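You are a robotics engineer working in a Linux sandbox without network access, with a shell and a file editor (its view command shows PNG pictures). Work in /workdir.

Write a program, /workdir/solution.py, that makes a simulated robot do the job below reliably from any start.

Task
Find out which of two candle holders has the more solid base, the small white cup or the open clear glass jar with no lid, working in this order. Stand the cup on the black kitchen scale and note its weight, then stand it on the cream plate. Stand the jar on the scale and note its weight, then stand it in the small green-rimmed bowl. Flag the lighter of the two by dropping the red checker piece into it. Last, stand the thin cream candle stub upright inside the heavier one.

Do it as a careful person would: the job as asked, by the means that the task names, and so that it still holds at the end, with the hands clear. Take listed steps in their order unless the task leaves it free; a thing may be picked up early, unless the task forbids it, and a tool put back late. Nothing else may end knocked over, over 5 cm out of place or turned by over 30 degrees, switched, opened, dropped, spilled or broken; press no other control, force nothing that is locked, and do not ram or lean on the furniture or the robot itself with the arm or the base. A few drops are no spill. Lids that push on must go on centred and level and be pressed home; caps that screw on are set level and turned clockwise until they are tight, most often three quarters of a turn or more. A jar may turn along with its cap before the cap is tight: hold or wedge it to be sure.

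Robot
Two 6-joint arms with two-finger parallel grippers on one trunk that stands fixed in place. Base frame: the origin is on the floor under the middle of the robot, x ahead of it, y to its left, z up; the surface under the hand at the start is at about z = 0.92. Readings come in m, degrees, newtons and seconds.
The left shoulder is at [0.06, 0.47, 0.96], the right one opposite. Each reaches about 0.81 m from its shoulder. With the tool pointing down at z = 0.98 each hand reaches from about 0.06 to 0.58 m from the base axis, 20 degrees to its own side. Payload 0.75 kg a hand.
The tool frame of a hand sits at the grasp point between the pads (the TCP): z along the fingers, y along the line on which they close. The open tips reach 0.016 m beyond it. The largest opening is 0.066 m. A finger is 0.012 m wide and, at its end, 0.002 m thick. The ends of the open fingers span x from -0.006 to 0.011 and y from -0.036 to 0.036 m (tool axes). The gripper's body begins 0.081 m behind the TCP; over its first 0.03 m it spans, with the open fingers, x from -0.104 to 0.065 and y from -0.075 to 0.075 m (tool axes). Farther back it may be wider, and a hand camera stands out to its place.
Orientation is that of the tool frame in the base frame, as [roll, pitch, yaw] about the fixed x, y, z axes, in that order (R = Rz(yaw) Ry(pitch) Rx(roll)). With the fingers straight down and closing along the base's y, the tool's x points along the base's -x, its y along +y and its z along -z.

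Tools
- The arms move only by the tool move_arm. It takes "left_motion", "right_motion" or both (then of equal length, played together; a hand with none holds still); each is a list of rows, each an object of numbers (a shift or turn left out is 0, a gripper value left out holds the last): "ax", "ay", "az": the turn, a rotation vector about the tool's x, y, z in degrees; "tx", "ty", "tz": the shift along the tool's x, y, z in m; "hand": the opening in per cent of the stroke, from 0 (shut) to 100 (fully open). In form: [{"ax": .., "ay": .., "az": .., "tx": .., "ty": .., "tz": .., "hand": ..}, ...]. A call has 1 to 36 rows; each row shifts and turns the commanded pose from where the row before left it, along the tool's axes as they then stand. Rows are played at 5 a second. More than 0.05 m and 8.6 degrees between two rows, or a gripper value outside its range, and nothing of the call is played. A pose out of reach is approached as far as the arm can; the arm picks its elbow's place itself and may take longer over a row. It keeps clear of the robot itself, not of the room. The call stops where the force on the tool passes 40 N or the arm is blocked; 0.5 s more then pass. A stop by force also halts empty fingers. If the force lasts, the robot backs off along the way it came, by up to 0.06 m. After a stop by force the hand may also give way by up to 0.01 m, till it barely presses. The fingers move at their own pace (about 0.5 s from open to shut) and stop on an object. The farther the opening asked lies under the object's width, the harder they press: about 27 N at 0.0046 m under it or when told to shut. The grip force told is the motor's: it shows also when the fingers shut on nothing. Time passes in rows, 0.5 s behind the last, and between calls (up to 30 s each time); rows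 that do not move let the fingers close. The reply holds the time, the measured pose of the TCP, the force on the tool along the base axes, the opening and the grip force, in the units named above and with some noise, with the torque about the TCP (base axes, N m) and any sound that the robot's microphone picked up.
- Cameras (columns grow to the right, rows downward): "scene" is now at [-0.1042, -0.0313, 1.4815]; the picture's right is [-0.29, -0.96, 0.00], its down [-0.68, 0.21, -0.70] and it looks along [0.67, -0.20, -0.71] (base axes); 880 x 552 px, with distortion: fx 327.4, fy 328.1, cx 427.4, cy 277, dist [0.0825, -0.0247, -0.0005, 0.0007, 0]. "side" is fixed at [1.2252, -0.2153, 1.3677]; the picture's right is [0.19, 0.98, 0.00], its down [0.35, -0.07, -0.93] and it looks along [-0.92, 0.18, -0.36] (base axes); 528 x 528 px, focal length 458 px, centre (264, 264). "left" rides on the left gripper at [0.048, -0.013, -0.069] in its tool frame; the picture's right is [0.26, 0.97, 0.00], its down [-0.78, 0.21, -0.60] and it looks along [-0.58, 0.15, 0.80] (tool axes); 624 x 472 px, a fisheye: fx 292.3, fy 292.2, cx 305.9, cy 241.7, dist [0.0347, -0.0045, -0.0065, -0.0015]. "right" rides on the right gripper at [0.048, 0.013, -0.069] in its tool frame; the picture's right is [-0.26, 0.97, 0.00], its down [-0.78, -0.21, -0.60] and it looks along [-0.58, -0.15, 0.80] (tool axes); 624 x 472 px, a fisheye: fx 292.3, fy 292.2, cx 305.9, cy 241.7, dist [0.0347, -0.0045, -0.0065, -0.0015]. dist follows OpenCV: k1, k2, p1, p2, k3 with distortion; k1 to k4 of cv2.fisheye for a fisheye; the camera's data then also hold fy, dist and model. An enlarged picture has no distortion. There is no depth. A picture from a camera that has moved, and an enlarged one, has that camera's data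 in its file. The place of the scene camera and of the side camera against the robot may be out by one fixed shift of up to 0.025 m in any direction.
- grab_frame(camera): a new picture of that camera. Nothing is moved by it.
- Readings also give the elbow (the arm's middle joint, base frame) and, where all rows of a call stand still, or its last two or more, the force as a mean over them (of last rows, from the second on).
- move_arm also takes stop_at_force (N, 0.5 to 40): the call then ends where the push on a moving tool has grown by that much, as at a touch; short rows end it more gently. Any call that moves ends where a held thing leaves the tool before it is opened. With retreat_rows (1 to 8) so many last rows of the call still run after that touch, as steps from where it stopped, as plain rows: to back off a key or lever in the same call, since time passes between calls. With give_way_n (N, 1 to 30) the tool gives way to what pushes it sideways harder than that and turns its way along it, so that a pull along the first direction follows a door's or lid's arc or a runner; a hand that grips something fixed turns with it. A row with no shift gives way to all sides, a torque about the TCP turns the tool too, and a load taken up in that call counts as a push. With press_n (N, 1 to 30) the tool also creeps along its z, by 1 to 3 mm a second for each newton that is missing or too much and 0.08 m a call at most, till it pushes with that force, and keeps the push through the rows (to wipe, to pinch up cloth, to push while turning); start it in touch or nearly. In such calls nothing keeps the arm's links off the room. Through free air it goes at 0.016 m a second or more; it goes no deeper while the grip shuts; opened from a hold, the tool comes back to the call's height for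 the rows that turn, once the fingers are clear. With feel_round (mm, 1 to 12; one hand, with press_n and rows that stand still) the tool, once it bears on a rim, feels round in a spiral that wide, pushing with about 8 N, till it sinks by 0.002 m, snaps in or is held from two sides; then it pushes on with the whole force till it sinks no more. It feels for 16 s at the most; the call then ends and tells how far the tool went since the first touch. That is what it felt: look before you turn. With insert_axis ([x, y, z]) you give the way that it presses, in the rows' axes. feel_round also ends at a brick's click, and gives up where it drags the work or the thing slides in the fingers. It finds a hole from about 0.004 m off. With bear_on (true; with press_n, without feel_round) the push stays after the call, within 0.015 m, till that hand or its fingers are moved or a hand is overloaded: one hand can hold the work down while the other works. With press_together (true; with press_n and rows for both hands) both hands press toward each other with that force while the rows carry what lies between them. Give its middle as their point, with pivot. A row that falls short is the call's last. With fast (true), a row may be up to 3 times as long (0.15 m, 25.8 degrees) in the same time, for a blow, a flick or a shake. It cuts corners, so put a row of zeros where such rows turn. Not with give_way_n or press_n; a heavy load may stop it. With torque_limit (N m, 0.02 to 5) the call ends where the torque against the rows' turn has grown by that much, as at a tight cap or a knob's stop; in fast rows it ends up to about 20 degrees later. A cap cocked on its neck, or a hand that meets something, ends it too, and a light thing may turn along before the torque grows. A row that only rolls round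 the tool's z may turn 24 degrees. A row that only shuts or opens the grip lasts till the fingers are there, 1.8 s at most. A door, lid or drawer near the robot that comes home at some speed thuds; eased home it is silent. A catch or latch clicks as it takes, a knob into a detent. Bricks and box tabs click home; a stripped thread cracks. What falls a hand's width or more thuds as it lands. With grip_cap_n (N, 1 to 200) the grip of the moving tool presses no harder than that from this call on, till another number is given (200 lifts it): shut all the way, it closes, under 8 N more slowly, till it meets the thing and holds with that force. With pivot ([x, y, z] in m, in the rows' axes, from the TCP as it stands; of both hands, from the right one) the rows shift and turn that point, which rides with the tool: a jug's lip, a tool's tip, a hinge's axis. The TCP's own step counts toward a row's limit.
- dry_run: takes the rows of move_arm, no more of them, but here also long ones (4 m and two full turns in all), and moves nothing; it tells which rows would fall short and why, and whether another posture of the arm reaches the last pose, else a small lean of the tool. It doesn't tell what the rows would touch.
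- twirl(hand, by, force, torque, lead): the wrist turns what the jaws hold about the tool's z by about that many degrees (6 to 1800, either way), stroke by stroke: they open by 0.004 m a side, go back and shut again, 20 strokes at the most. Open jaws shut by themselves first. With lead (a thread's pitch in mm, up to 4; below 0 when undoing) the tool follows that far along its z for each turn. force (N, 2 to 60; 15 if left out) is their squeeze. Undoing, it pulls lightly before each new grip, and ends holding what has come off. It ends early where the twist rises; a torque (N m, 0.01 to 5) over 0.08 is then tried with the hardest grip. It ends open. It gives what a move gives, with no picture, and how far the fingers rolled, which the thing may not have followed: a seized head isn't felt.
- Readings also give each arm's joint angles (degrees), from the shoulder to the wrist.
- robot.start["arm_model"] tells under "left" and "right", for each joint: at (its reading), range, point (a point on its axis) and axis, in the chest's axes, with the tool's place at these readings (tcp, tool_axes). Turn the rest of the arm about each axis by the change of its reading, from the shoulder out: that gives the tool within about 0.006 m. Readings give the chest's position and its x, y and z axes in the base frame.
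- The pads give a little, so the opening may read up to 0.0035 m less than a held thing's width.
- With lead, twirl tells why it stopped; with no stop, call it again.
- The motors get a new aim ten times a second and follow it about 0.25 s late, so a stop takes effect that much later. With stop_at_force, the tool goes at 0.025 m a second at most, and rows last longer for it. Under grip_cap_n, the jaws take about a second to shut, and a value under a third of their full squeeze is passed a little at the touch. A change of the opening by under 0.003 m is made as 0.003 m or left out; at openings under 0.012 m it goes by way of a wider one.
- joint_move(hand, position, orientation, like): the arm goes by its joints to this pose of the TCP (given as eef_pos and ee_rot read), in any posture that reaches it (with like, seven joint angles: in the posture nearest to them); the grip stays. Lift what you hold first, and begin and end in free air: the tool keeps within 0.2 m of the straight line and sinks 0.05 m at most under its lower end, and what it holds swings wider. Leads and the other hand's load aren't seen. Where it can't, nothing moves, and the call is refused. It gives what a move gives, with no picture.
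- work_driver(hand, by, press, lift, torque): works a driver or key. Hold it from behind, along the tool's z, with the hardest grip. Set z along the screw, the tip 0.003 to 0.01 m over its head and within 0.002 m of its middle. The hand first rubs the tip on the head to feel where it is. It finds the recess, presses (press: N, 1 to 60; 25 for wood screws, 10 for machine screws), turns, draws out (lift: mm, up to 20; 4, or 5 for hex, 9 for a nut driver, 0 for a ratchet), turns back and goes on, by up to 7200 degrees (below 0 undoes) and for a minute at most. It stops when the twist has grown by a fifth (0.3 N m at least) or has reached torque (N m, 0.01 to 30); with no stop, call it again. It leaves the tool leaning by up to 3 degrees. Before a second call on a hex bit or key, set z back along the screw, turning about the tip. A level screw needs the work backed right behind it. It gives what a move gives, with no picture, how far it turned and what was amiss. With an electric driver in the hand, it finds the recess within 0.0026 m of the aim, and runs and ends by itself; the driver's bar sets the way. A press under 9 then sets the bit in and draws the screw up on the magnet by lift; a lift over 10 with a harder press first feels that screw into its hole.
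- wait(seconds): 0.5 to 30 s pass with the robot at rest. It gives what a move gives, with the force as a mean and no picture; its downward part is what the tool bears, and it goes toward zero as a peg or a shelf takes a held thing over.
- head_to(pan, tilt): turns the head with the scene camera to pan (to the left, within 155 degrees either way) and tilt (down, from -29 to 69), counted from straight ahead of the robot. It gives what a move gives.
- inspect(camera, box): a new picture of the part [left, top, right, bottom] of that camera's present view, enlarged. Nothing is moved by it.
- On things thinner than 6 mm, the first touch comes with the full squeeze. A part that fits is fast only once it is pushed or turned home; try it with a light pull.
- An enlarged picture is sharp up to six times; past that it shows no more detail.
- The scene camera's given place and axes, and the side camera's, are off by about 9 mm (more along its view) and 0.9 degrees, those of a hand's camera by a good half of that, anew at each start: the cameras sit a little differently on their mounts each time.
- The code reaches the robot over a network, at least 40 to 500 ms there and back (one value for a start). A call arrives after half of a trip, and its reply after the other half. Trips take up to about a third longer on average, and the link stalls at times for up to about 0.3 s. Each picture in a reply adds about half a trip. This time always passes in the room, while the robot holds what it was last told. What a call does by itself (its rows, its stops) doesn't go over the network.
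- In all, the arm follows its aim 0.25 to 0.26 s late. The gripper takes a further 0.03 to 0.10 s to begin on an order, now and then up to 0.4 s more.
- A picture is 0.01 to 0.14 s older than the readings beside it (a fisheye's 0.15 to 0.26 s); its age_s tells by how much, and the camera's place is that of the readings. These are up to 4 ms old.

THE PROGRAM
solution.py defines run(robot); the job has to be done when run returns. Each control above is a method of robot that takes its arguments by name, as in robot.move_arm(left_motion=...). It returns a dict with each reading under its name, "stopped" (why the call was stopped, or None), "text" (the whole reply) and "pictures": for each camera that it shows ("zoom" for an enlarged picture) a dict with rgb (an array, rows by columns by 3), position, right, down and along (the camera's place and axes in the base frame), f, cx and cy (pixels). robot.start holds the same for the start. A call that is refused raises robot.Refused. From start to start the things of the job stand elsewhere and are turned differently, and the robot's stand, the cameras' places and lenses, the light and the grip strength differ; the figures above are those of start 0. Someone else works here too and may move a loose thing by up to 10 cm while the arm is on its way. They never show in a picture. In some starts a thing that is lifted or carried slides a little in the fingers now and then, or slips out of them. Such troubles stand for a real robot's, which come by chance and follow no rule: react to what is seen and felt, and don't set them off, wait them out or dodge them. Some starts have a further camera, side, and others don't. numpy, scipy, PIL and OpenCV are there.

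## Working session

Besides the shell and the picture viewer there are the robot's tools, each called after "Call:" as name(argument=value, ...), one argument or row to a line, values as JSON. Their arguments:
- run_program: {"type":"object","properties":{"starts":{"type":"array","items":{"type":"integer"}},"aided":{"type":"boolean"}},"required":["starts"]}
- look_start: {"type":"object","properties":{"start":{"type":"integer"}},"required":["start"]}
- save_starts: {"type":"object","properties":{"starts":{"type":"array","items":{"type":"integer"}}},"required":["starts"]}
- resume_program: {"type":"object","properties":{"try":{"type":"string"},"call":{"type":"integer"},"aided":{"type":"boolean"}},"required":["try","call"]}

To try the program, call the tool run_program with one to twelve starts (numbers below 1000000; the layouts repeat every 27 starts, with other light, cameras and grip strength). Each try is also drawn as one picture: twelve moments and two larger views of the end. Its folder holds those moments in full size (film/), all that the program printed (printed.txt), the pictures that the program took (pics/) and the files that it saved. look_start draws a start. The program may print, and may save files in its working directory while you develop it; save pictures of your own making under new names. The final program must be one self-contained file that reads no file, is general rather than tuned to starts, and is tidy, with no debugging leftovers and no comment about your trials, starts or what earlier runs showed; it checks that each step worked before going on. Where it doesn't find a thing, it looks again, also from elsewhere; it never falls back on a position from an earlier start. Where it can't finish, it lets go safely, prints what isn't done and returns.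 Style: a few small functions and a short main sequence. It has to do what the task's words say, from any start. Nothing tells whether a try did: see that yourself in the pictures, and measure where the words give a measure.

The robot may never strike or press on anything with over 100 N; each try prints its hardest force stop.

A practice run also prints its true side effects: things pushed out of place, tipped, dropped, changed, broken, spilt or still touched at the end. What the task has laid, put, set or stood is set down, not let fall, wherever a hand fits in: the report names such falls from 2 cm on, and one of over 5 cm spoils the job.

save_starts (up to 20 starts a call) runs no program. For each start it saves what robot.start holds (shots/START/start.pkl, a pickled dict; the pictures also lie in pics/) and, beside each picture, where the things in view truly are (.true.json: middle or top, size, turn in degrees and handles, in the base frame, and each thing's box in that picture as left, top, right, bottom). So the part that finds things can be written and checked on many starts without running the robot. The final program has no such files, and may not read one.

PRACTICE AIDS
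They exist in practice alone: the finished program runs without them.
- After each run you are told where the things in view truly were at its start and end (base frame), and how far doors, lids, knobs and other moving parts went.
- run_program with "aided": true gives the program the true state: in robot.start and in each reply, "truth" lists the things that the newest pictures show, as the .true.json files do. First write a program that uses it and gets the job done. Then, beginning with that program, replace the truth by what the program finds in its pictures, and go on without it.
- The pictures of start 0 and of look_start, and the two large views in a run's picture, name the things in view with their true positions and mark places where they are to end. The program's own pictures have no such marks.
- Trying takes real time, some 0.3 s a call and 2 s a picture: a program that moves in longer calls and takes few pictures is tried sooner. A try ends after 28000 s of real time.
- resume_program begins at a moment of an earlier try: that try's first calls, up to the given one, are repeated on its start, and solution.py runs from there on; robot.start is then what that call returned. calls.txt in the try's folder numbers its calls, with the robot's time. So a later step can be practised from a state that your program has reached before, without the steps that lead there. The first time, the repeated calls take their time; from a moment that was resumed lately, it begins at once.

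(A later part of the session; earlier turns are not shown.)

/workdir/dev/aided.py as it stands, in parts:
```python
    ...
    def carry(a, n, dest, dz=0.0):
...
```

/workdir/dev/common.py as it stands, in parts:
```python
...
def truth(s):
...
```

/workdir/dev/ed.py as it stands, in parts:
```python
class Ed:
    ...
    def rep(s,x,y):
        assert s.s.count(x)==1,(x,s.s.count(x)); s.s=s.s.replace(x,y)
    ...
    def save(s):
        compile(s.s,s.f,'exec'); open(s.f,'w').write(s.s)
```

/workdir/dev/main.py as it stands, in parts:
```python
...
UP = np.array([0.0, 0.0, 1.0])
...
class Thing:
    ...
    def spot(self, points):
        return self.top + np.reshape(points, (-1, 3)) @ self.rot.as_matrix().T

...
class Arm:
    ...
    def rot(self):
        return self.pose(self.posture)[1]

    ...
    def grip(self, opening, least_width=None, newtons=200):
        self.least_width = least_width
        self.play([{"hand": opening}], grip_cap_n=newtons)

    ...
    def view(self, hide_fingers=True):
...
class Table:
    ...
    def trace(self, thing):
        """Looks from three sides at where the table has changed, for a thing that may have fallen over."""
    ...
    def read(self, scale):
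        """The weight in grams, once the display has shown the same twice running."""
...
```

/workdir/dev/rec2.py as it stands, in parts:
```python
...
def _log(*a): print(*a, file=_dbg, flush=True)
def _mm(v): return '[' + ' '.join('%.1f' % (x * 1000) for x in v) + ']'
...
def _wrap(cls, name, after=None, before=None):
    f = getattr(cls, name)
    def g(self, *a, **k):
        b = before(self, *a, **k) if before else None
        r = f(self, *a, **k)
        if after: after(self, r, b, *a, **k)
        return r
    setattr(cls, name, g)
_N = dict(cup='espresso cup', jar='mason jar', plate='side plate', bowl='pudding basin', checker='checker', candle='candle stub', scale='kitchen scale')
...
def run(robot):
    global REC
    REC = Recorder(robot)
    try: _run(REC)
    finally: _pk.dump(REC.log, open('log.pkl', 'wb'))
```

```bash
cd /workdir; sed -n 520,990p dev/main.py
```

```text
            if not (step.any() and corrections_left):
                return
            allowed = max(0.004 + 2 * tolerance, 0.8 * norm(left))
            self.move(self.pos + step, self.rot, speed)

    def touch_down(self, goal):
        """Sinks in small steps until the hand is borne up; well above the goal that takes more convincing."""
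        rot, lag = self.rot, 0
        while self.pos[2] > goal[2] - 0.02:
            above = self.pos[2] - goal[2]
            step = np.clip(above - 0.01, 0.0025, 0.012)
            self.move(goal + UP * (above - step), rot, 0.03)
            sunk = max(goal[2] + above - self.pos[2], 0)
            lag = lag + step - sunk if sunk < 0.6 * step else 0
            if lag > np.clip(0.6 * above, 0.0035, 0.014):
                return self.ease(UP * (0.003 - lag))
        raise Setback(f"nothing bears up the {self.side} hand")

    def go_home(self):
        """Rises clear of the table and gets out of the head's view."""
        pos, rot = self.joints.shoulder + [0.25, 0, 0.2], pointing(0, 0.15)
        self.move(hover(self.pos, self.rot, 0), self.rot)
        self.move(pos, rot, 0.15)
        if norm(self.pos - pos) > 0.04:
            like = np.insert(np.degrees(self.joints.angles(pos, rot)), 2, 0)
            self.reply = self.robot.joint_move(hand=self.side, position=pos.tolist(), like=like.tolist(),
                                               orientation=rot.as_euler("xyz", degrees=True).tolist())

    def view(self, hide_fingers=True):
        view = View(self.robot.grab_frame(camera=self.side)["pictures"][self.side])
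        pos, rot = self.reading
        turn = self.rot * rot.inv()
        view.eye = self.pos + turn.apply(view.eye - pos) + self.rot.apply(self.camera_shift)
        view.axes = turn.apply(view.axes)
        for finger in fingers(self.width) if hide_fingers else []:
            view = view.without(self.pos + self.rot.apply(finger))
        return view

    def peer(self, point, swing, tilts=(0.2, 0.35, 0.5, 0.65, 0.8, 0.95)):
        """A view of the point from above all that stands on the table, at the tilt that suits the arm."""
        rots = [pointing(self.bearing(point) + swing, tilt) for tilt in tilts]
        poses = [(point + way_out(rot) * 0.15, rot) for rot in rots]
        self.move(*min(poses, key=lambda pose: self.joints.strain(self.angles(*pose))), 0.15)
        return self.view()

    def look(self, thing, spread):
        """Measures anew where a thing is; a load in the hand may hide a part of it."""
        rise = min(spread, 0.015) if thing.radius > 0.01 else 0
        shifts, lean = ([spread / 2.5] * 3, 0.1) if thing.leans else ([spread, spread, rise], 0.02)
        fit = self.view().find(thing, thing.top, shifts, (lean, lean, 0), thing.rot)
        if fit.match < thing.least_by_hand * (0.85 if self.least_width else 1):
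            raise Setback(f"the {thing.name} is not where it was")
        thing.top, thing.rot = fit.top, fit.rot if thing.leans else thing.rot

    def find_camera(self):
        """Finds the camera's true place on the hand from the outline of the open fingers."""
        lines = (FINGER_OUTLINE + [0, self.width / 2, 0])[[[1, 0], [2, 1], [4, 3]]]
        lines = np.concatenate([lines, lines[:, ::-1] * [1, -1, 1]])
        points = np.linspace(lines[:, 0], lines[:, 1], 16, axis=1)
        for yaw in (0.4, -0.4, 0):
            view, axes = self.view(hide_fingers=False), self.rot.as_matrix().T
            edges = view.edges(DARK)
            shift, match = search(lambda shifts: view.match(edges, (points - shifts[:, None, None]) @ axes + self.pos),
                                  np.full(3, 0.02), 30000)
            if match > 0.5:
                self.camera_shift = shift
                return
            self.move(self.pos, pointing(yaw, 0))
        raise Setback(f"the {self.side} camera does not show the fingers")

    def calibrate(self, scale):
        """Finds the errors of the joints' readings, and the shift to the head's camera, from views of the scale."""
        sightings = []

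        def misfit(errors):
            self.bias, self.offset = errors[:6] * DOUBT, errors[6:] * [0.02, 0.02, 0]
            gaps = [errors]
            for posture, top, rot in sightings:
                pos, hand = self.pose(posture)
                gaps += [(pos + hand.apply(top) - scale.top) / 0.003, (hand * rot * scale.rot.inv()).as_rotvec() / 0.015]
            return np.concatenate(gaps)

        for swing, tilt in CALIBRATION_VIEWS:
            fit = self.peer(scale.top, swing, [tilt]).find(scale, scale.top, (0.07, 0.07, 0.03), (0.16,) * 3, scale.rot)
            if fit.match > scale.least_by_hand:
                sightings.append((self.posture, self.rot.inv().apply(fit.top - self.pos), self.rot.inv() * fit.rot))
                misfit(least_squares(misfit, np.zeros(9), loss="soft_l1").x)
        if not sightings:
            raise Setback(f"the {self.side} camera does not show the scale")


class Table:
    """The things of the job as the head's camera sees them."""

    def __init__(self, robot, arms):
        self.robot, self.arms, self.things = robot, arms, describe_things()
        self.eye_rise, self.whole, self.bystanders = 0, None, []
        robot.head_to(pan=0, tilt=45)
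        self.wide = View(robot.grab_frame(camera="scene")["pictures"]["scene"])

    def others(self, thing):
        return [other for other in self.things + self.bystanders if other is not thing and other.top is not None]

    def find_bystander(self):
        """Finds the green egg scale, which is no part of the job but tall enough to be in the way."""
        green = cv2.GaussianBlur(np.float32(self.wide.colour @ (-1, 1, 0) > 0.015), None, 2)
        foot = AREA_MIDDLE + CUBE * [0.07, 0.03, 0.005] + UP * (0.015 - self.eye_rise)
        shift, share = search(lambda shifts: View.sample(green, self.wide.project(foot + shifts[:, None])).mean(1),
                              1.3 * AREA_HALF, 8000)
        if share > 0.36:
            self.bystanders = [Thing("egg scale", 0.08, 0.01, core=(0.07, 0.02), top=AREA_MIDDLE + shift + UP * 0.08)]

    def zoom(self, middle=AREA_MIDDLE + UP * 0.04, half=AREA_HALF * 0.85 + UP * 0.06):
        pixels = self.wide.project(middle + CUBE * half)
        rows, columns, _ = self.wide.colour.shape
        box = np.clip([pixels.real.min(), pixels.imag.min(), pixels.real.max(), pixels.imag.max()],
                      0, [columns - 1, rows - 1] * 2)
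        view = View(self.robot.inspect(camera="scene", box=[int(edge) for edge in box])["pictures"]["zoom"])
        view.eye = view.eye + UP * self.eye_rise
        return view

    def views(self):
        """Pictures of the table: the whole of it, then its halves, then from each hand."""
        self.whole = self.zoom()
        yield self.whole
        for side in (1, -1):
            yield self.zoom(AREA_MIDDLE + [0, 0.22 * side, 0.04], [0.3, 0.3, 0.06])
        for arm in self.arms:
            rot = pointing(arm.bearing(AREA_MIDDLE), 0.5)
            arm.reach(AREA_MIDDLE + way_out(rot) * 0.22 - rot.apply(UP) * [0.15, 0.15, 0], rot, 0.15, 0.02)
            view = arm.view()
            arm.go_home()
            yield view

    def survey(self, *needed):
        """Finds all that stands anew, and looks further for as long as a needed thing is missing."""
        missing = [thing for thing in self.things if not thing.leans]
        for view in self.views():
            missing = [thing for thing in missing if not self.locate(view, thing) and thing in needed]
            if not missing:
                return
        raise Setback("cannot find the " + " or the ".join(thing.name for thing in missing))

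    def locate(self, view, thing):
        """Finds a standing thing; a match where it was before counts for more."""
        rise, turns = (0.035, (0, 0, 0.2)) if isinstance(thing, Scale) else (0.018, (0, 0, 0))
        if thing.lookalike in self.others(thing):
            view = view.without(thing.lookalike.rims())
        fit = view.find(thing, AREA_MIDDLE + UP * thing.height, AREA_HALF + UP * rise, turns)
        if thing.top is not None:
            nearby = view.find(thing, thing.top, (0.025, 0.025, rise), turns)
            fit = favour(nearby._replace(match=1.3 * nearby.match), fit, 1)
        if fit.match < thing.least_by_head:
            return False
        if isinstance(thing, Scale) and thing.top is None:
            self.eye_rise = TABLE + thing.height - fit.top[2]
            view.eye, fit = view.eye + UP * self.eye_rise, fit._replace(top=fit.top + UP * self.eye_rise)
        self.settle(view, thing, fit)
        return True

    def settle(self, view, thing, fit):
        """Slides a standing thing along the line of sight until it rests on what is beneath it."""
        half = UP * thing.height / 2
        middle, thing.under = view.at_height(fit.top - half, TABLE + half[2]), None
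        for other in self.others(thing):
            resting = view.at_height(middle, other.seat()[2] + half[2])
            if other.mouth > thing.radius and other.is_beneath(resting):
                seated = other.tall or norm((resting - other.seat())[:2]) < other.mouth - thing.radius + 0.005
                middle, thing.under = resting, other if seated else None
        thing.top, thing.rot = middle + half, fit.rot
        thing.rot = view.with_handle(thing)

    def trace(self, thing):
        """Looks from three sides at where the table has changed, for a thing that may have fallen over."""
        half = UP * thing.height / 2
        for spot in [*self.zoom().changes(self.whole), thing.middle]:
            arm = min(self.arms, key=lambda arm: norm(arm.joints.shoulder - spot))
            view, *also = [arm.peer(spot, swing) for swing in (0, 0.7, -0.7)]
            arm.go_home()
            upright = view.find(thing, spot + half, (0.05, 0.05, 0.035), also=also)
            fits = [view.find(thing, spot + rot.apply(half), [0.035] * 3, (0.6, 0.6, 0), rot, also) for rot in LEANS]
            fit = favour(upright, max(fits, key=lambda fit: fit.match), 1.15)
            if fit.match > thing.least_by_hand:
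                thing.top, thing.rot, thing.under = fit.top, fit.rot, None
                thing.rot = view.with_handle(thing)
                if not thing.leans:
                    self.settle(view, thing, fit._replace(rot=LEVEL))
                return True
        thing.rot = LEVEL
        return False

    def confirm(self, place):
        """Makes sure that a place is still there, with the arm over it."""
        fit = self.zoom(place.top, [0.2, 0.2, 0]).find(place, place.top, (0.015, 0.01, 0.012), rot=place.rot)
        if fit.match < place.least_by_hand:
            raise Setback(f"the {place.name} is not where it was")

    def read(self, scale):
        """The weight in grams, once the display has shown the same twice running."""
        middle, last = scale.spot([scale.DISPLAY, 0, 0])[0], None
        for _ in range(ATTEMPTS):
            text = self.zoom(middle, [0.04, 0.06, 0]).text(middle, scale.rot)
            grams = int(text[:-1]) if text[:-1].isdigit() and text.endswith("g") else None
            if grams and last and abs(grams - last) <= 1:
                return grams
            last = grams
            self.robot.wait(seconds=1)
        raise Setback("the scale shows no steady weight")


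class Carry:
    """One way of taking a thing to a place: which arm, which grip, and how the hand is turned."""

    SQUEEZE = 200

    def __init__(self, table, thing, place, arm, grip, tilt):
        self.table, self.thing, self.place, self.arm, self.grip = table, thing, place, arm, grip
        self.hold = NIP - pointing(0, tilt).inv().apply(grip.spot)
        self.narrow = place.mouth < 0.06
        self.pick_rot = self.put_rot = pointing(0, tilt)
        self.cost = grip.cost + 0.8 * tilt + 40 * self.narrow * max(0, tilt - 0.75) ** 2

    def hand_at(self, top, rot):
        return top - rot.apply(self.hold)

    def hand_points(self, top, rot, opening):
        return self.hand_at(top, rot) + rot.apply(np.vstack(fingers(0.00066 * opening) + [HAND_BODY]))

    def least_lift(self, rot):
        """How far the hand has to be above its grip for the camera to look over the thing's top."""
        return rot.apply(self.hold - CAMERA - self.arm.camera_shift)[2] + 0.016

    def goal(self):
        """Where the thing's top is to be let go, and whether the fingers get deep enough to stand it."""
        top = self.place.seat() + UP * self.thing.height
        dip = (self.place.mouth - self.thing.radius - 0.009) / 0.42
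        short = self.place.top[2] - dip - (top[2] + self.grip.spot[2])
        return top + UP * max(short, 0), short <= 0

    def trouble(self, top, rot, opening, handle):
        """How awkward a pose of the hand is for the arm, and how near it comes to anything."""
        pos = self.hand_at(top, rot)
        angles = [self.arm.angles(stage, rot) for stage in (pos, pos + UP * 0.05, hover(pos, rot))]
        points = np.vstack([self.hand_points(top + way_out(rot) * lift, rot, opening) for lift in (0.05, 0.025, 0)])
        gaps = [other.distance(points, other.is_beneath(top)).min() - 0.012 for other in self.table.others(self.thing)]
        gaps += [norm(points - point, axis=1).min() - 0.022 for point in handle]
        gaps += [points[-len(HAND_BODY):, 2].min() - TABLE - 0.012, 3 * (points[:, 2].min() - TABLE - 0.001)]
        return max(map(self.arm.joints.strain, angles)) + (min(0, *gaps) / 0.008) ** 2

    def best_turn(self, top, lean, rot, opening, handle=()):
        """Swings the hand about the thing's axis to where it has least trouble, which adds to the cost."""
        base = Rotation.from_euler("ZY", lean or (self.arm.bearing(top), 0))
        rots = [base * heading(swing) * rot for swing in np.radians(range(0, 360, 10) if lean else range(-60, 61, 10))]
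        troubles = [self.trouble(top, rot, opening, handle) for rot in rots]
        self.cost += min(troubles)
        return rots[np.argmin(troubles)]

    def work_out(self):
        """Chooses the hand's turn at both ends; gives the whole cost."""
        thing, grip = self.thing, self.grip
        lean = slant(thing.rot) if thing.leans else None
        self.pick_rot = self.best_turn(thing.top, lean, self.pick_rot, grip.opening, thing.spot(thing.handle))
        self.put_rot = self.best_turn(self.goal()[0], None, self.put_rot, grip.release)
        return self.cost

    def pick(self):
        """Comes down in stages, looking at the thing from each, and grips it."""
        arm, thing, rot = self.arm, self.thing, self.pick_rot
        depth = thing.radius if thing.leans else -self.grip.spot[2]
        arm.reach(hover(self.hand_at(thing.top, rot), rot), rot, 0.15, 0.01)
        arm.look(thing, 0.045)
        arm.grip(self.grip.opening)
        for lift in max(depth + 0.018, self.least_lift(rot) + 0.004), depth / 2:
            if lift > self.least_lift(rot):
                arm.reach(self.hand_at(thing.top, rot) + way_out(rot, 0.6) * lift, rot)
                arm.look(thing, 0.012)
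        arm.reach(self.hand_at(thing.top, rot), rot)
        arm.grip(0, self.grip.least_width, self.SQUEEZE)
        self.hold[::2] = arm.rot.inv().apply(thing.top - arm.pos)[::2]

    def travel(self, goal, rot):
        """Brings the thing over the goal, as low as is safe, and round what is tall rather than over it."""
        arm, thing, end = self.arm, self.thing, self.hand_at(goal, rot)
        load = self.pick_rot.inv().apply(np.vstack([thing.rims(), thing.spot(thing.handle)]) - thing.top)
        shape = np.vstack([load + self.hold, HAND_BODY, *fingers(arm.width)])

        def clear_height(corner):
            poses = [(pos, arm.rot) for pos in np.linspace(arm.pos, corner, 6)]
            poses += arm.course(corner, arm.rot, end, rot, 30)
            swept = np.vstack([pos * [1, 1, 0] + turned.apply(shape) for pos, turned in poses])
            height = max(arm.pos[2], end[2], TABLE - swept[:, 2].min()) + CLEARANCE
            while any(other.distance(swept + UP * height).min() < CLEARANCE for other in self.table.others(thing)):
                height += 0.003
            return height

        corners = [arm.pos, *(arm.pos + 0.04 * CIRCLE[CIRCLE @ (end - arm.pos) > 0])]
        corner = min(corners, key=lambda point: clear_height(point) + 0.5 * norm(point - arm.pos))
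        height = clear_height(corner)
        for pos, turned in (arm.pos, arm.rot), (corner, arm.rot), (end, rot):
            arm.reach(np.r_[pos[:2], height], turned, 0.08, 0.004)

    def level(self):
        """Measures how the thing hangs in the fingers; gives the hand's turn at which it is upright."""
        arm, thing = self.arm, self.thing
        top, (x, y, _) = arm.pos + arm.rot.apply(self.hold), arm.rot.apply([0, 1, 0])
        if thing.tall and self.least_lift(arm.rot) < 0:
            view, upright = arm.view(), heading(np.arctan2(-x, y))
            fit = favour(view.find(thing, top, (0.002, 0.002, 0.002), (0.04, 0.04, 0), upright),
                         view.find(thing, top - UP * 0.011, (0.016, 0.005, 0.016), (0.17, 0.35, 0), upright), 1.2)
            if fit.match > thing.least_by_hand:
                self.hold = arm.rot.inv().apply(fit.top - arm.pos)
                if slant(fit.rot)[1] > 0.06:
                    return upright * fit.rot.inv() * arm.rot
        return arm.rot

    def lower(self, rot, goal, stand=True):
        """Brings the thing straight down to the goal."""
        arm, pos = self.arm, self.hand_at(goal, rot)
        arm.reach(np.r_[pos[:2], arm.pos[2]], rot, tolerance=0.003)
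        if stand:
            arm.touch_down(pos)
        else:
            arm.reach(pos, rot, tolerance=0.003)

    def let_go(self):
        arm = self.arm
        arm.grip(max(self.grip.release, min(100, arm.width / 0.00066)))
        arm.move(arm.pos + way_out(arm.rot) * 0.05, arm.rot, 0.04)
        arm.grip(100)

    def put(self):
        thing, place = self.thing, self.place
        self.travel(self.goal()[0], self.put_rot)
        if self.narrow:
            self.arm.look(place, 0.04)
        elif place in self.table.things:
            self.table.confirm(place)
        self.lower(self.level(), *self.goal())
        self.let_go()
        thing.dropped = False
        slack = place.mouth - thing.radius + 0.004
        fit = self.arm.view().find(thing, place.seat() + UP * thing.height, (slack, slack, 0.006), (0.06, 0.06, 0))
        thing.top, thing.rot = fit.top, LEVEL
        if fit.match < thing.least_by_hand:
            raise Setback(f"the {thing.name} is not seen at the {place.name}")

    def back_out(self):
        """Sets what is still held down where it was, or failing that where it is, and lets go."""
        arm, thing = self.arm, self.thing
        try:
            if arm.least_width:
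                self.travel(thing.top, self.pick_rot)
                self.lower(self.pick_rot, thing.top)
        except Setback:
            with suppress(Setback):
                if arm.least_width:
                    arm.touch_down(np.r_[arm.pos[:2], self.hand_at(thing.top, arm.rot)[2]])
        self.let_go()

    def run(self):
        """Does the carry and tells whether it worked."""
        try:
            self.pick()
            self.put()
            done = True
        except Setback as setback:
            print(f"Looking again: {setback}.")
            self.thing.dropped |= isinstance(setback, Slip)
            self.back_out()
            done = False
        self.arm.go_home()
        return done


class Hoist(Carry):
    """A carry of a fallen holder: it is lifted by its top in a slack grip, in which it swings upright."""

    SQUEEZE = 6

    def work_out(self):
        thing, grip = self.thing, self.grip
        self.put_rot = self.best_turn(self.goal()[0], None, self.put_rot, grip.release)
        self.hanging, ways = self.hold, []
        for about_face in 0, np.pi:
            rot = heading(slant(thing.rot)[0] + about_face) * self.pick_rot
            self.hold = NIP - (rot.inv() * thing.rot).apply(UP * grip.spot[2])
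            ways.append((self.trouble(thing.top, rot, grip.opening, thing.spot(thing.handle)), rot, self.hold))
        trouble, self.pick_rot, self.hold = min(ways, key=lambda way: way[0])
        self.cost += trouble
        return self.cost

    def pick(self):
        super().pick()
        arm, thing = self.arm, self.thing
        self.hold, thing.top, thing.rot = self.hanging, thing.middle + UP * (thing.height - thing.radius), LEVEL
        lifted = thing.top + UP * (thing.radius + CLEARANCE)
        arm.reach(self.hand_at(lifted, self.pick_rot), self.pick_rot, 0.03, 0.005)
        arm.grip(0, self.grip.least_width)


def plan(table, thing, place):
    """The best carry, or None if no arm reaches both ends."""
    kind = Hoist if thing.leans and thing.mouth else Carry
    options = product(table.arms, thing.grips, np.radians(range(6, 80, 4)))
    best = min((kind(table, thing, place, *option) for option in options), key=kind.work_out)
    return best if best.cost < 9 else None


def bring(table, thing, place):
    """Takes the thing to the place. Where one carry can't do that, it is first stood somewhere handy.

    What is to be stood but has fallen into its place is lifted and set down properly.
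    """
    table.survey(thing, place)
    foot = np.r_[thing.top[:2], TABLE]
    stopover = table.things[0] if thing.mouth else Thing("table", 0, 0, mouth=0.06, top=foot)
    for _ in range(ATTEMPTS):
        if thing.under is place and not (thing.dropped and thing.tall):
            return
        carry = plan(table, thing, place) or plan(table, thing, stopover)
        if carry is None:
            break
        done = carry.run()
        if done and carry.place is place:
            return
        traced = not done and thing.tall and table.trace(thing)
        table.survey(place if traced else thing, place)
    if thing.under is not place:
        raise Setback(f"the {thing.name} cannot be got to the {place.name}")


def get_ready(robot):
    arms = [Arm(robot, side) for side in ("left", "right")]
    for arm in arms:
        arm.go_home()
        arm.grip(100)
        arm.find_camera()
    table = Table(robot, arms)
    table.survey(table.things[0])
    table.find_bystander()
    for arm in arms:
        arm.calibrate(table.things[0])
        arm.go_home()
    return table


def run(robot):
    to_do = ["weigh the cup and stand it on the plate", "weigh the jar and stand it in the bowl",
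             "drop the checker into the lighter", "stand the candle in the heavier",
             "see that both holders are still in their places"]
    try:
        table = get_ready(robot)
        scale, plate, bowl, cup, jar, checker, candle = table.things
        grams, places = {}, {cup: plate, jar: bowl}
        for holder, place in places.items():
            bring(table, holder, scale)
            grams[holder] = table.read(scale)
            print(f"The {holder.name} weighs {grams[holder]} g.")
            bring(table, holder, place)
            to_do.pop(0)
        for thing, holder in zip((checker, candle), sorted(grams, key=grams.get)):
            bring(table, thing, holder)
            to_do.pop(0)
        for holder, place in places.items():
            bring(table, holder, place)
        print(f"The {max(grams, key=grams.get).name} has the more solid base.")
    except (Setback, robot.Refused) as setback:
        print(f"Stopped: {setback}. Not done: {'; '.join(to_do)}.")
```

```bash
cd /workdir; cp dev/main_v6.py solution.py; cat dev/rec2.py; cat dev/drop.py; cat dev/brief.sh; cat dev/ed.py
```

```text
# ---- development recorder (never part of the final program) ----
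import pickle as _pk, traceback as _tb
_dbg = open('debug.txt', 'w')
def _log(*a): print(*a, file=_dbg, flush=True)
def _mm(v): return '[' + ' '.join('%.1f' % (x * 1000) for x in v) + ']'
class Recorder:
    def __init__(s, robot):
        s._r = robot; s.start = robot.start; s.Refused = robot.Refused; s.n = 0; s.log = []; s.tag = ''; s.multi = []
        s.truth = {t['name']: t for t in robot.start.get('truth', [])}
        s.last = {k: v for k, v in robot.start.items() if k not in ('pictures', 'text', 'truth')}
    def __getattr__(s, name):
        f = getattr(s._r, name)
        def call(**k):
            s.n += 1
            r = f(**k)
            fresh = {t['name']: t for t in r.get('truth', [])}
            s.truth = {**s.truth, **fresh}
            s.last = {**s.last, **{a: v for a, v in r.items() if a not in ('pictures', 'text', 'truth')}}
            if r.get('stopped'): _log('STOP', s.n, r['stopped'][:110])
            for a, v in r.items():
                if 'sound' in a or 'heard' in a: _log('SOUND', s.n, a, v)
                if 'out of reach' in a: _log('SHORT', s.n, v)
            s.log.append(dict(n=s.n, name=name, args=k, tag=s.tag, read=s.last, truth=s.truth, fresh=list(fresh), pics=list(r.get('pictures', {})), finds=[]))
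            return r
        return call
def _wrap(cls, name, after=None, before=None):
    f = getattr(cls, name)
    def g(self, *a, **k):
        b = before(self, *a, **k) if before else None
        r = f(self, *a, **k)
        if after: after(self, r, b, *a, **k)
        return r
    setattr(cls, name, g)
_N = dict(cup='espresso cup', jar='mason jar', plate='side plate', bowl='pudding basin', checker='checker', candle='candle stub', scale='kitchen scale')
def _found(v, r, b, thing, top, shifts, turns=(0, 0, 0), rot=LEVEL, also=()):
    if also:
        REC.multi = REC.multi + [r]
        if not any(turns): _pk.dump(dict(views=[{k: x for k, x in w.__dict__.items() if k not in ('colour', 'redder')} for w in (v, *also)], name=thing.name, spot=top - UP * thing.height / 2, truth=REC.truth), open('trace_%03d.pkl' % REC.n, 'wb')); REC.multi = [r]
        if len(REC.multi) == 1 + len(LEANS):
            t = REC.truth.get(_N[thing.name]); f = max(REC.multi, key=lambda f: f.match)
            _log('MULTI', REC.n, thing.name, 'up %.2f best %.2f' % (REC.multi[0].match, f.match), 'mid', _mm(f.top - f.rot.apply(UP * thing.height / 2)), 'yaw,lean', np.round(np.degrees(slant(f.rot))), 'TRUE', _mm(t['centre']), 'tilt', t.get('tilt'))
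        return
    e = [e for e in REC.log if e['pics']][-1]; e['finds'].append(dict(name=thing.name, top=r.top, turn=r.rot.as_rotvec(), match=r.match, eye=v.eye, axes=v.axes, guess=top, shifts=shifts, turns=turns, rot=rot.as_rotvec(), **({'pos': v.pos} if hasattr(v, 'pos') else {})))
    t = REC.truth.get(_N[thing.name]); s = ''
    if t and 'centre' in t:
        p = np.array(t['centre']) + UP * thing.height / 2 - (heading(np.radians(t['yaw'])).apply([0.0195, 0, 0]) if thing.name == 'cup' else 0); s = f"TRUE {_mm(p if t.get('tilt', 0) < 6 else t['centre'])} tilt {t.get('tilt')} yaw {t.get('yaw')}"
    _log(' ', 'scene' if e['args']['camera'] == 'scene' and REC.tag == 'survey' else 'find', e['n'], thing.name, _mm(r.top), 'd', _mm(r.top - top), np.round((r.rot * rot.inv()).as_rotvec(degrees=True), 1), 'm %.2f' % r.match, s)
_wrap(Arm, 'view', lambda s, r, b, *a, **k: setattr(r, 'pos', s.pos))
for _m in ('survey', 'trace', 'confirm', 'read'):
    _wrap(Table, _m, None, lambda s, *a, _m=_m, **k: (setattr(REC, 'tag', _m), _log(' ' + _m)))
_wrap(View, 'find', _found)
_wrap(Table, 'find_bystander', lambda s, *a: _log('EGG', [_mm(b.top - s.things[0].top) for b in s.bystanders]))
_wrap(View, 'text', lambda v, r, b, *a: _log('text', r))
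_wrap(Arm, 'move', lambda s, r, b, pos, rot, *a, **k: _log('    mv', REC.n, s.side[0], s.reply['time'], 'd', _mm(pos - b), 'err', _mm(s.pos - pos), '%.1f' % np.degrees((s.rot * rot.inv()).magnitude()), 'F', s.reply[s.side + '_force'], 'w', s.width, 'q', [round(x) for x in s.reply[s.side + '_joint angles'][3:6]]), lambda s, *a, **k: s.pos)
_wrap(Arm, 'grip', lambda s, r, b, o, *a: _log('  grip', REC.n, o, s.width, s.reply[s.side + '_finger_force'], 'shift', _mm(s.pos - b)), lambda s, *a: s.pos)
_wrap(Arm, 'calibrate', lambda s, r, b, *a: _log('align', s.side, 'cam', _mm(s.camera_shift), 'offset', _mm(s.offset), np.round(np.degrees(s.bias), 1)))
_wrap(Arm, 'touch_down', lambda s, r, b, *a: _log('  touch', _mm(s.pos - b), 'above expected %.1f' % ((s.pos[2] - a[0][2]) * 1000)), lambda s, *a: s.pos)
def _carry(s):
    z = s.pick_rot.apply(UP); yaw = np.arctan2(z[1], z[0])
    _log('CARRY', REC.n, s.thing.name, s.place.name, type(s).__name__, s.arm.side, s.grip.spot, 'tilt %.0f swing %.0f handle %.0f cost %.2f' % (np.degrees(np.arccos(-z[2])), np.degrees(yaw - s.arm.bearing(s.thing.top)), (np.degrees(s.thing.rot.as_rotvec()[2] - yaw) + 180) % 360 - 180, s.cost), 'rot', np.round(s.thing.rot.as_rotvec(degrees=True)))
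_wrap(Carry, 'run', None, _carry)
for _m in ('pick', 'travel', 'lower', 'let_go'):
    _wrap(Carry, _m, None, lambda s, *a, _m=_m, **k: (setattr(REC, 'tag', f'{_m} {s.thing.name} {s.place.name}'), _log(' ' + _m)))
_init = Setback.__init__
Setback.__init__ = lambda s, m: (_log('SETBACK', REC.n, m), _init(s, m))[1]
_run = run
def run(robot):
    global REC
    REC = Recorder(robot)
    try: _run(REC)
    finally: _pk.dump(REC.log, open('log.pkl', 'wb'))

# ---- recovery test: the hand is opened on purpose during a carry ----
_armed = {}
_travel = Carry.travel
def _tr(s, goal, rot):
    if s.thing.name in _armed: s.arm.drop_at = _armed.pop(s.thing.name)
    _travel(s, goal, rot)
Carry.travel = _tr
_move = Arm.move
def _mv(s, pos, rot, speed=0.1):
    f = getattr(s, 'drop_at', None)
    if f is not None and norm((pos - s.pos)[:2]) > 0.06:
        s.drop_at = None
        p, r = s.course(s.pos, s.rot, pos, rot, 101)[int(f * 100)]
        _move(s, p, r, speed); _log('DROP', f)
        step = dict(zip(('tx', 'ty', 'tz'), s.rot.inv().apply((pos - p) / norm(pos - p) * 0.012).tolist()))
        s.play([step, step, dict(step, hand=100), step, step]); s.play([dict(tz=-0.012)] * 2 + [dict(hand=0)] + [dict(tx=0)] * 4)
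    _move(s, pos, rot, speed)
Arm.move = _mv
def _run(robot):
    rng = np.random.default_rng(int(abs(robot.start['right_eef_pos'][0]) * 1e4 + abs(robot.start['left_force'][1]) * 977))
    table = get_ready(robot)
    scale, plate, bowl, cup, jar, checker, candle = table.things
    for thing, place, lo, hi in (cup, plate, .45, .65), (candle, cup, 0, .6), (jar, bowl, .3, .6), (checker, jar, 0.1, .7):
        _armed[thing.name] = rng.uniform(lo, hi)
        try: bring(table, thing, place); print(thing.name, 'ok')
        except Setback as e: print(thing.name, 'FAILED', e)
#!/bin/bash
# brief.sh RUN FROM TO : like seg.sh without the moves
/workdir/dev/seg.sh "$@" | grep -v -E "^mv|^grip [0-9]+ (100|70|75|42|53) |^pick|^survey|^travel|^let_go|^lower" | sed -E 's/\.[0-9]+([] ])/\1/g; s/\. / /g; s/\.\]/]/g' >/dev/null
/workdir/dev/seg.sh "$@" | grep -v -E "^mv|^grip [0-9]+ (100|70|75|42|53) |^pick|^survey|^travel|^let_go|^lower" | sed -E 's/([0-9])\.[0-9]?([] ])/\1\2/g; s/ yaw -?[0-9.]*$//'
class Ed:
    def __init__(s,f='/workdir/dev/main.py'): s.f=f; s.s=open(f).read()
    def rep(s,x,y):
        assert s.s.count(x)==1,(x,s.s.count(x)); s.s=s.s.replace(x,y)
    def span(s,a,b,y):
        assert s.s.count(a)==1,(a,s.s.count(a)); i=s.s.index(a); j=s.s.index(b,i+1) if b else len(s.s); s.s=s.s[:i]+y+s.s[j:]
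    def save(s):
        compile(s.s,s.f,'exec'); open(s.f,'w').write(s.s)
```

Call:
run_program(
  starts=[112],
)

```text
start 112: the program ran to its end; ended at 458 s after 247 calls; force stops 0; side effects: none; picture: runs/029_start112/film.png
truly, at the start (base frame, m): espresso cup middle [0.566, -0.029, 0.949], turned -2.0 degrees; kitchen scale pan top [0.388, -0.02, 0.938], turned -90.0 degrees; side plate middle [0.433, 0.233, 0.932], turned -180.0 degrees; mason jar middle [0.657, -0.151, 0.964], turned 128.0 degrees; pudding basin middle [0.484, -0.206, 0.943], turned -71.0 degrees; checker middle [0.32, -0.221, 0.924], turned -78.0 degrees; candle stub middle [0.295, 0.129, 0.952], turned 107.0 degrees; egg scale middle [0.42, 0.4, 0.962], turned 0.0 degrees; egg scale pan middle [0.468, 0.4, 0.967], slid to 0.0001 (shut 0.0, open 0.006)
truly, at the end (base frame, m): espresso cup middle [0.446, 0.24, 0.954], turned 22.0 degrees; kitchen scale pan top [0.388, -0.02, 0.938], turned -90.0 degrees; side plate middle [0.433, 0.233, 0.932], turned -180.0 degrees; mason jar middle [0.484, -0.206, 0.971], turned 143.0 degrees; pudding basin middle [0.484, -0.206, 0.943], turned -71.0 degrees; checker middle [0.485, -0.206, 0.935], turned -90.0 degrees; candle stub middle [0.423, 0.234, 0.963], turned 130.0 degrees; egg scale middle [0.42, 0.4, 0.962], turned 0.0 degrees; egg scale pan middle [0.468, 0.4, 0.967], slid to 0.0001 (shut 0.0, open 0.006); kitchen scale tare button middle [0.284, -0.075, 0.939], slid to -0.0 (shut 0.0, open 0.002)
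truly, parts that move: egg scale pan slides from 0 (shut) to 6 (open) mm: 0.1 at the start, 0.1 to 0.1 on the way, 0.1 at the end; kitchen scale tare button slides from 0 (shut) to 2 (open) mm: -0 at the start, -0 to -0 on the way, -0 at the end
The cup weighs 149 g.
The jar weighs 132 g.
Looking again: the checker is not seen at the jar.
The cup has the more solid base.
```

```bash
cd /workdir; cat dev/seg.sh; dev/brief.sh 028_start30 DROP "CARRY [0-9]* candle" | cut -c1-170 | head -70
```

```text
#!/bin/bash
# seg.sh RUN FROM TO
grep -v "^  scene" /workdir/runs/$1/debug.txt | sed -n -E "/$2/,/$3/p" | sed -E 's/^ +//; s/ +/ /g; s/TRUE/T/; s/ w 0\.0/ w/' | cut -c1-150
DROP 0.5781653452669862
SETBACK 55 the left hand has lost its hold
trace
MULTI 69 cup up 0.17 best 0.47 mid [522 87 953] yaw,lean [-25 88] T [529 74 943] tilt 88
CARRY 70 cup plate Hoist left (0, 0, -0.022) tilt 38 swing 12 handle -46 cost 0.86 rot [-34 90 -72]
find 72 cup [548 73 954] d [-0 -1 0] [ 1 2 -0] m 0.50 T [529 74 943] tilt 88
find 75 cup [548 74 955] d [0 1 0] [-0 -0 0] m 0.47 T [529 74 943] tilt 88
find 78 cup [548 74 955] d [0 0 0] [-0 -1 -0] m 0.39 T [529 74 943] tilt 88
grip 80 0 0.0627 6 shift [0 -0 0]
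grip 82 0 0.0619 26 shift [0 -0 1]
confirm
find 86 plate [403 195 951] d [-8 -3 7] [0 0 0] m 0.69 T [430 200 944] tilt 0
touch [-1 -0 -47] above expected 13.3
find 99 cup [446 175 977] d [34 -23 -6] [-0 3 0 ] m 0.15 T [425 185 948] tilt 89
SETBACK 99 the cup is not seen at the plate
trace
MULTI 113 cup up 0.16 best 0.32 mid [419 196 957] yaw,lean [-35 89] T [425 185 948] tilt 89
CARRY 114 cup plate Hoist left (0, 0, -0.022) tilt 10 swing -0 handle -45 cost 0.70 rot [-29 95 -81]
find 116 cup [449 171 938] d [6 -8 -19] [ 2 3 -1] m 0.32 T [425 185 948] tilt 89
find 120 cup [445 173 932] d [-4 1 -6] [ 2 3 -0] m 0.21 T [425 185 948] tilt 89
SETBACK 120 the cup is not where it was
trace
MULTI 134 cup up 0.20 best 0.33 mid [419 197 957] yaw,lean [-35 89] T [425 185 948] tilt 89
CARRY 135 cup plate Hoist left (0, 0, -0.022) tilt 10 swing -0 handle -45 cost 0.71 rot [-29 95 -81]
find 137 cup [448 173 943] d [5 -7 -14] [ 1 1 -0] m 0.31 T [425 185 948] tilt 89
find 142 cup [445 175 943] d [-3 2 0] [-1 -1 0 ] m 0.23 T [425 185 948] tilt 89
SETBACK 142 the cup is not where it was
trace
MULTI 156 cup up 0.20 best 0.33 mid [419 196 957] yaw,lean [-35 89] T [425 185 948] tilt 89
CARRY 157 cup plate Hoist left (0, 0, -0.022) tilt 10 swing -0 handle -42 cost 0.39 rot [-26 95 -78]
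find 159 cup [445 176 947] d [1 -3 -11] [ 3 5 -1] m 0.34 T [425 185 948] tilt 89
find 163 cup [445 174 940] d [0 -1 -6] [ 1 2 -0] m 0.22 T [425 185 948] tilt 89
SETBACK 163 the cup is not where it was
trace
MULTI 177 cup up 0.19 best 0.33 mid [419 196 957] yaw,lean [-35 88] T [425 185 948] tilt 89
CARRY 178 cup plate Hoist left (0, 0, -0.022) tilt 10 swing -0 handle -43 cost 0.40 rot [-26 95 -78]
find 180 cup [448 173 943] d [5 -6 -15] [ 1 2 -0] m 0.33 T [425 185 948] tilt 89
find 184 cup [445 175 944] d [-2 2 1] [-1 -2 0] m 0.23 T [425 185 948] tilt 89
SETBACK 184 the cup is not where it was
trace
MULTI 198 cup up 0.20 best 0.33 mid [419 196 957] yaw,lean [-35 89] T [425 185 948] tilt 89
SETBACK 199 the cup cannot be got to the plate
CARRY 200 candle cup Carry left (0, 0, -0.019) tilt 10 swing 0 handle 58 cost 8.45 rot [0 0 0]
DROP 0.04548145244216246
SETBACK 219 the left hand has lost its hold
trace
MULTI 233 candle up 0.50 best 0.51 mid [259 163 951] yaw,lean [57 1] T [275 166 952] tilt 0
CARRY 234 candle cup Carry left (0, 0, -0.019) tilt 10 swing 0 handle 53 cost 8.45 rot [0 0 0]
DROP 0.5956725898886278
SETBACK 328 the right hand has lost its hold
trace
MULTI 342 jar up 0.10 best 0.31 mid [357 -200 975] yaw,lean [172 65] T [370 -197 973] tilt 64
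CARRY 343 jar bowl Hoist right (0, 0, -0.012) tilt 6 swing -56 handle 156 cost 0.51 rot [-93 8 148]
find 345 jar [319 -196 990] d [1 -1 -4] [ 0 0 -0] m 0.27 T [370 -197 973] tilt 64
find 349 jar [318 -196 991] d [-0 0 0] [-0 0 -0 ] m 0.28 T [370 -197 973] tilt 64
find 351 jar [317 -195 993] d [-0 0 1] [-0 -0 0 ] m 0.31 T [370 -197 973] tilt 64
grip 353 0 0.0589 4 shift [1 -0 -1]
grip 355 0 0.057 26 shift [0 -0 0]
find 359 bowl [366 -202 967] d [3 0 2] [1 0 0 ] m 0.41 T [379 -198 965] tilt 0
find 360 jar [365 -199 1095] d [2 3 0] [-1 1 0 ] m 0.13 T [383 -191 1054] tilt 11
find 360 jar [365 -200 1099] d [2 1 14] [ 8 -6 0 ] m 0.31 T [383 -191 1054] tilt 11
touch [-0 -0 -81] above expected -1.4
find 377 jar [366 -201 1019] d [-0 0 0] [-0 -0 0 ] m 0.41 T [378 -198 1015] tilt 0
CARRY 380 checker jar Carry right (0, 0, -0.0035) tilt 6 swing -0 handle -37 cost 0.36 rot [0 0 0]
find 382 checker [284 -321 931] d [5 -0 2] [1 0 0 ] m 0.49 T [293 -315 928] tilt 0
find 385 checker [284 -320 929] d [0 0 -1] [1 0 0 ] m 0.78 T [293 -315 928] tilt 0
find 391 checker [285 -320 930] d [0 0 0] [1 0 0 ] m 0.77 T [293 -315 928] tilt 0
grip 394 0 0.0281 26 shift [0 -0 0]
DROP 0.3147736738308348
SOUND 398 heard thud
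```

```bash
cd /workdir; cmp solution.py dev/main_v6.py && echo "solution is clean v6"; dev/brief.sh 028_start31 DROP "CARRY [0-9]* checker" | cut -c1-150 | head -70
```

```text
solution is clean v6
DROP 0.5155152729257786
SETBACK 51 the left hand has lost its hold
trace
MULTI 65 cup up 0.17 best 0.47 mid [509 66 952] yaw,lean [123 95] T [520 71 943] tilt 88
CARRY 66 cup plate Hoist left (0, 0, -0.022) tilt 34 swing -16 handle 99 cost 1.26 rot [-97 -9 41]
find 68 cup [495 88 948] d [1 -2 -1] [ 0 0 -0] m 0.52 T [520 71 943] tilt 88
find 75 cup [496 87 947] d [1 -1 -1] [ 0 0 -1 ] m 0.44 T [520 71 943] tilt 88
find 78 cup [494 91 948] d [-2 4 1] [-2 -1 2] m 0.39 T [520 71 943] tilt 88
grip 84 0 0.0615 5 shift [-0 -0 -0]
grip 86 0 0.0609 26 shift [0 -0 0]
confirm
find 91 plate [426 236 948] d [-4 -2 4] [0 0 0] m 0.67 T [433 234 944] tilt 0
find 92 cup [432 239 1041] d [-0 1 0] [-0 2 0 ] m 0.07 T [442 243 1008] tilt 88
find 92 cup [449 232 1040] d [17 -5 10] [ 3 17 -0 ] m 0.14 T [442 243 1008] tilt 88
touch [1 -2 -59] above expected -2.3
find 108 cup [439 217 982] d [7 -20 -0] [ 3 -2 0 ] m 0.17 T [442 242 948] tilt 89
SETBACK 108 the cup is not seen at the plate
trace
MULTI 122 cup up 0.06 best 0.08 mid [511 34 927] yaw,lean [106 58] T [442 242 948] tilt 89
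MULTI 130 cup up 0.19 best 0.31 mid [435 232 958] yaw,lean [147 93] T [442 242 948] tilt 89
CARRY 131 cup plate Hoist left (0, 0, -0.012) tilt 22 swing 0 handle 73 cost 2.67 rot [-81 -49 40]
find 134 cup [423 240 941] d [12 -7 -15] [-2 -4 -1] m 0.37 T [442 242 948] tilt 89
find 139 cup [420 243 946] d [-3 2 4] [0 1 0] m 0.26 T [442 242 948] tilt 89
SETBACK 139 the cup is not where it was
trace
MULTI 153 cup up 0.20 best 0.36 mid [436 233 957] yaw,lean [-32 87] T [442 242 948] tilt 89
CARRY 154 cup plate Hoist left (0, 0, -0.022) tilt 42 swing 1 handle -67 cost 2.20 rot [-57 88 -99]
find 156 cup [462 217 956] d [1 -1 -1] [2 3 0] m 0.39 T [442 242 948] tilt 89
find 159 cup [462 217 956] d [0 0 0] [-0 -0 -0] m 0.37 T [442 242 948] tilt 89
find 161 cup [464 216 957] d [2 -1 0] [-1 -2 -0] m 0.34 T [442 242 948] tilt 89
grip 165 0 0.0629 7 shift [-0 -0 -0]
grip 168 0 0.0621 25 shift [0 0 0]
confirm
find 172 plate [426 236 948] d [-4 -2 4] [0 0 0] m 0.69 T [433 234 944] tilt 0
touch [1 -0 -54] above expected 13.3
find 186 cup [444 235 982] d [13 -3 -0] [-3 3 0 ] m 0.30 T [438 248 954] tilt 44
CARRY 189 candle table Carry left (0, 0, -0.019) tilt 6 swing 0 handle 55 cost 0.13 rot [0 0 0]
find 191 candle [297 134 983] d [0 -0 -0] [-0 0 0 ] m 0.38 T [295 129 983] tilt 0
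find 195 candle [298 134 983] d [1 0 -0] [-0 1 0 ] m 0.44 T [295 129 983] tilt 0
find 200 candle [298 134 983] d [0 0 -0] [-0 1 0 ] m 0.52 T [295 129 983] tilt 0
grip 203 0 0.0177 27 shift [-0 -0 -0]
find 208 candle [299 134 998] d [1 -1 -2] [0 1 0 ] m 0.42 T [294 130 1000] tilt 1
find 208 candle [300 133 995] d [2 -2 6] [-2 2 0 ] m 0.40 T [294 130 1000] tilt 1
touch [0 0 -16] above expected -1.9
find 221 candle [295 138 977] d [-1 2 -5] [-0 2 0 ] m 0.42 T [290 134 983] tilt 0
DROP 0.3574451792757701
CARRY 227 candle table Carry left (0, 0, -0.019) tilt 6 swing 0 handle 55 cost 0.13 rot [0 0 0]
find 230 candle [292 140 983] d [0 -0 -0] [-0 0 0 ] m 0.43 T [290 134 983] tilt 0
find 235 candle [293 139 983] d [1 -0 -0] [-0 1 0 ] m 0.45 T [290 134 983] tilt 0
find 238 candle [293 139 983] d [0 -0 -0] [-0 1 0 ] m 0.53 T [290 134 983] tilt 0
grip 240 0 0.0177 26 shift [-0 0 -0]
find 244 candle [297 135 1001] d [1 -1 -2] [-0 2 0 ] m 0.40 T [293 131 1004] tilt 0
find 244 candle [298 134 1000] d [2 -1 7] [-2 2 0 ] m 0.41 T [293 131 1004] tilt 0
touch [-0 -1 -20] above expected -2.0
find 257 candle [298 132 977] d [1 -2 -6] [-0 2 0 ] m 0.43 T [292 130 983] tilt 0
CARRY 260 candle table Carry left (0, 0, -0.019) tilt 6 swing 0 handle 55 cost 0.13 rot [0 0 0]
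find 262 candle [294 135 983] d [0 -0 -0] [-0 0 0 ] m 0.38 T [292 130 983] tilt 0
find 265 candle [295 135 983] d [0 0 -0] [-0 1 0 ] m 0.45 T [292 130 983] tilt 0
find 269 candle [295 135 983] d [0 0 -0] [-0 1 0 ] m 0.52 T [292 130 983] tilt 0
grip 271 0 0.0177 26 shift [-0 -0 -0]
find 276 candle [299 134 997] d [2 -1 -2] [0 2 0 ] m 0.42 T [294 130 1000] tilt 0
find 276 candle [301 132 994] d [4 -3 5] [-3 0 0 ] m 0.42 T [294 130 1000] tilt 0
touch [2 -1 -17] above expected -2.0
find 292 candle [298 133 977] d [1 -1 -6] [0 2 0 ] m 0.45 T [293 130 983] tilt 0
CARRY 295 candle table Carry left (0, 0, -0.019) tilt 6 swing 0 handle 55 cost 0.13 rot [0 0 0]
find 297 candle [294 135 983] d [0 -0 -0] [-1 0 0 ] m 0.40 T [293 130 983] tilt 0
find 300 candle [295 136 983] d [0 0 -0] [-0 0 0 ] m 0.41 T [293 130 983] tilt 0
find 305 candle [296 135 983] d [0 -0 -0] [-1 1 0 ] m 0.52 T [293 130 983] tilt 0
grip 308 0 0.0177 27 shift [0 0 -0]
find 313 candle [297 134 1001] d [0 0 0] [-1 1 -0 ] m 0.40 T [293 129 1002] tilt 1
```

```bash
cd /workdir; grep -n -B16 "CARRY 189" runs/028_start31/debug.txt | grep -v " mv " | cut -c1-170; grep EGG runs/028_start31/debug.txt
```

```text
260- survey
261-  scene 189 scale [372.9 -16.0 936.8] d [-117.1 54.0 -1.2] [ 0.   0.  -0.1] m 0.70 TRUE [370.0 -20.0 938.0] tilt 0 yaw -90.0
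262-  scene 189 scale [372.1 -16.0 937.5] d [0.4 -0.0 -0.5] [ 0.  0. -0.] m 0.71 TRUE [370.0 -20.0 938.0] tilt 0 yaw -90.0
263-  scene 189 plate [427.9 237.2 947.4] d [-62.1 307.2 3.4] [0. 0. 0.] m 0.85 TRUE [433.0 234.0 944.0] tilt 0 yaw -180.0
264-  scene 189 plate [427.6 237.1 947.6] d [-3.4 -1.5 3.6] [0. 0. 0.] m 0.85 TRUE [433.0 234.0 944.0] tilt 0 yaw -180.0
265-  scene 189 bowl [469.7 -198.2 979.8] d [-20.3 -128.2 14.8] [0. 0. 0.] m 0.48 TRUE [484.0 -206.0 965.5] tilt 0 yaw -71.0
266-  scene 189 bowl [470.1 -198.5 979.4] d [-15.3 5.1 14.4] [0. 0. 0.] m 0.48 TRUE [484.0 -206.0 965.5] tilt 0 yaw -71.0
267-  scene 189 cup [717.0 -159.3 973.7] d [227.0 -89.3 -4.3] [0. 0. 0.] m 0.33 TRUE [438.0 248.0 954.0] tilt 44 yaw 27.0
268-  scene 189 cup [445.4 257.7 980.8] d [0.8 22.0 -1.9] [0. 0. 0.] m 0.20 TRUE [438.0 248.0 954.0] tilt 44 yaw 27.0
269-  scene 189 jar [436.8 -197.2 992.9] d [-53.2 -127.2 -16.1] [0. 0. 0.] m 0.08 TRUE [657.0 -151.0 1008.5] tilt 0 yaw 128.0
270-  scene 189 jar [642.0 -145.3 1023.9] d [-20.3 3.5 14.9] [0. 0. 0.] m 0.07 TRUE [657.0 -151.0 1008.5] tilt 0 yaw 128.0
271-  scene 189 checker [318.2 -217.9 934.6] d [-171.8 -147.9 5.6] [0. 0. 0.] m 0.81 TRUE [320.0 -221.0 928.5] tilt 0 yaw -78.0
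272-  scene 189 checker [318.8 -218.2 933.7] d [-3.5 1.7 4.7] [0. 0. 0.] m 0.81 TRUE [320.0 -221.0 928.5] tilt 0 yaw -78.0
273-  scene 189 candle [296.2 134.9 984.1] d [-193.8 204.9 1.1] [0. 0. 0.] m 0.51 TRUE [295.0 129.0 983.5] tilt 0 yaw 107.0
274-  scene 189 candle [295.6 134.8 984.9] d [-1.4 -0.5 1.9] [0. 0. 0.] m 0.51 TRUE [295.0 129.0 983.5] tilt 0 yaw 107.0
275:CARRY 189 candle table Carry left (0, 0, -0.019) tilt 6 swing 0 handle 55 cost 0.13 rot [0. 0. 0.]
EGG ['[34.3 416.5 62.0]']
```

```bash
cd /workdir; cat > /tmp/e.py <<'EOF'
import sys; sys.path.insert(0,'/workdir/dev')
from ed import Ed
e=Ed()
e.rep('''([spread / 2.5] * 3, 0.1) if thing.leans''','''([0.005] * 3, 0.07) if thing.leans''')
e.rep('''        if fit.match < thing.least_by_hand * (0.85 if self.least_width else 1):''','''        if fit.match < thing.least_by_hand * (0.85 if self.least_width or thing.leans else 1):''')
e.rep('''    SQUEEZE = 6

    def work_out(self):''','''    SQUEEZE = 4

    def __init__(self, table, thing, place, arm, grip, tilt):
        super().__init__(table, thing, place, arm, grip._replace(spot=(0, 0, -0.009)), tilt)

    def work_out(self):''')
e.rep('''(rot.inv() * thing.rot).apply(UP * grip.spot[2])''','''(rot.inv() * thing.rot).apply(grip.spot)''')
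e.rep('''        done = carry.run()
        if done and carry.place is place:
            return
        traced = not done and thing.tall and table.trace(thing)
''','''        was_upright = not thing.leans
        sure = carry.run() and was_upright
        if sure and carry.place is place:
            return
        traced = not sure and thing.tall and table.trace(thing)
''')
e.save()
EOF
python3 /tmp/e.py
python3 - <<'EOF'
s=open('/workdir/dev/drop.py').read()
s=s.replace("for thing, place, lo, hi in (cup, plate, .45, .65), (candle, cup, 0, .6), (jar, bowl, .3, .6), (checker, jar, 0.1, .7):","for thing, place, lo, hi in (cup, plate, .45, .65), (candle, cup, 0.1, .6):")
s+='''
def _hung(s, *a):
    s.arm.view(); t = REC.truth[_N[s.thing.name]]; _log('HUNG', t.get('tilt'), _mm(t['centre']))
_wrap(Hoist, 'pick', _hung)
'''
open('/workdir/dev/drop.py','w').write(s)
EOF
cat dev/main.py dev/rec2.py dev/drop.py > solution.py
```

```text
(no output)
```

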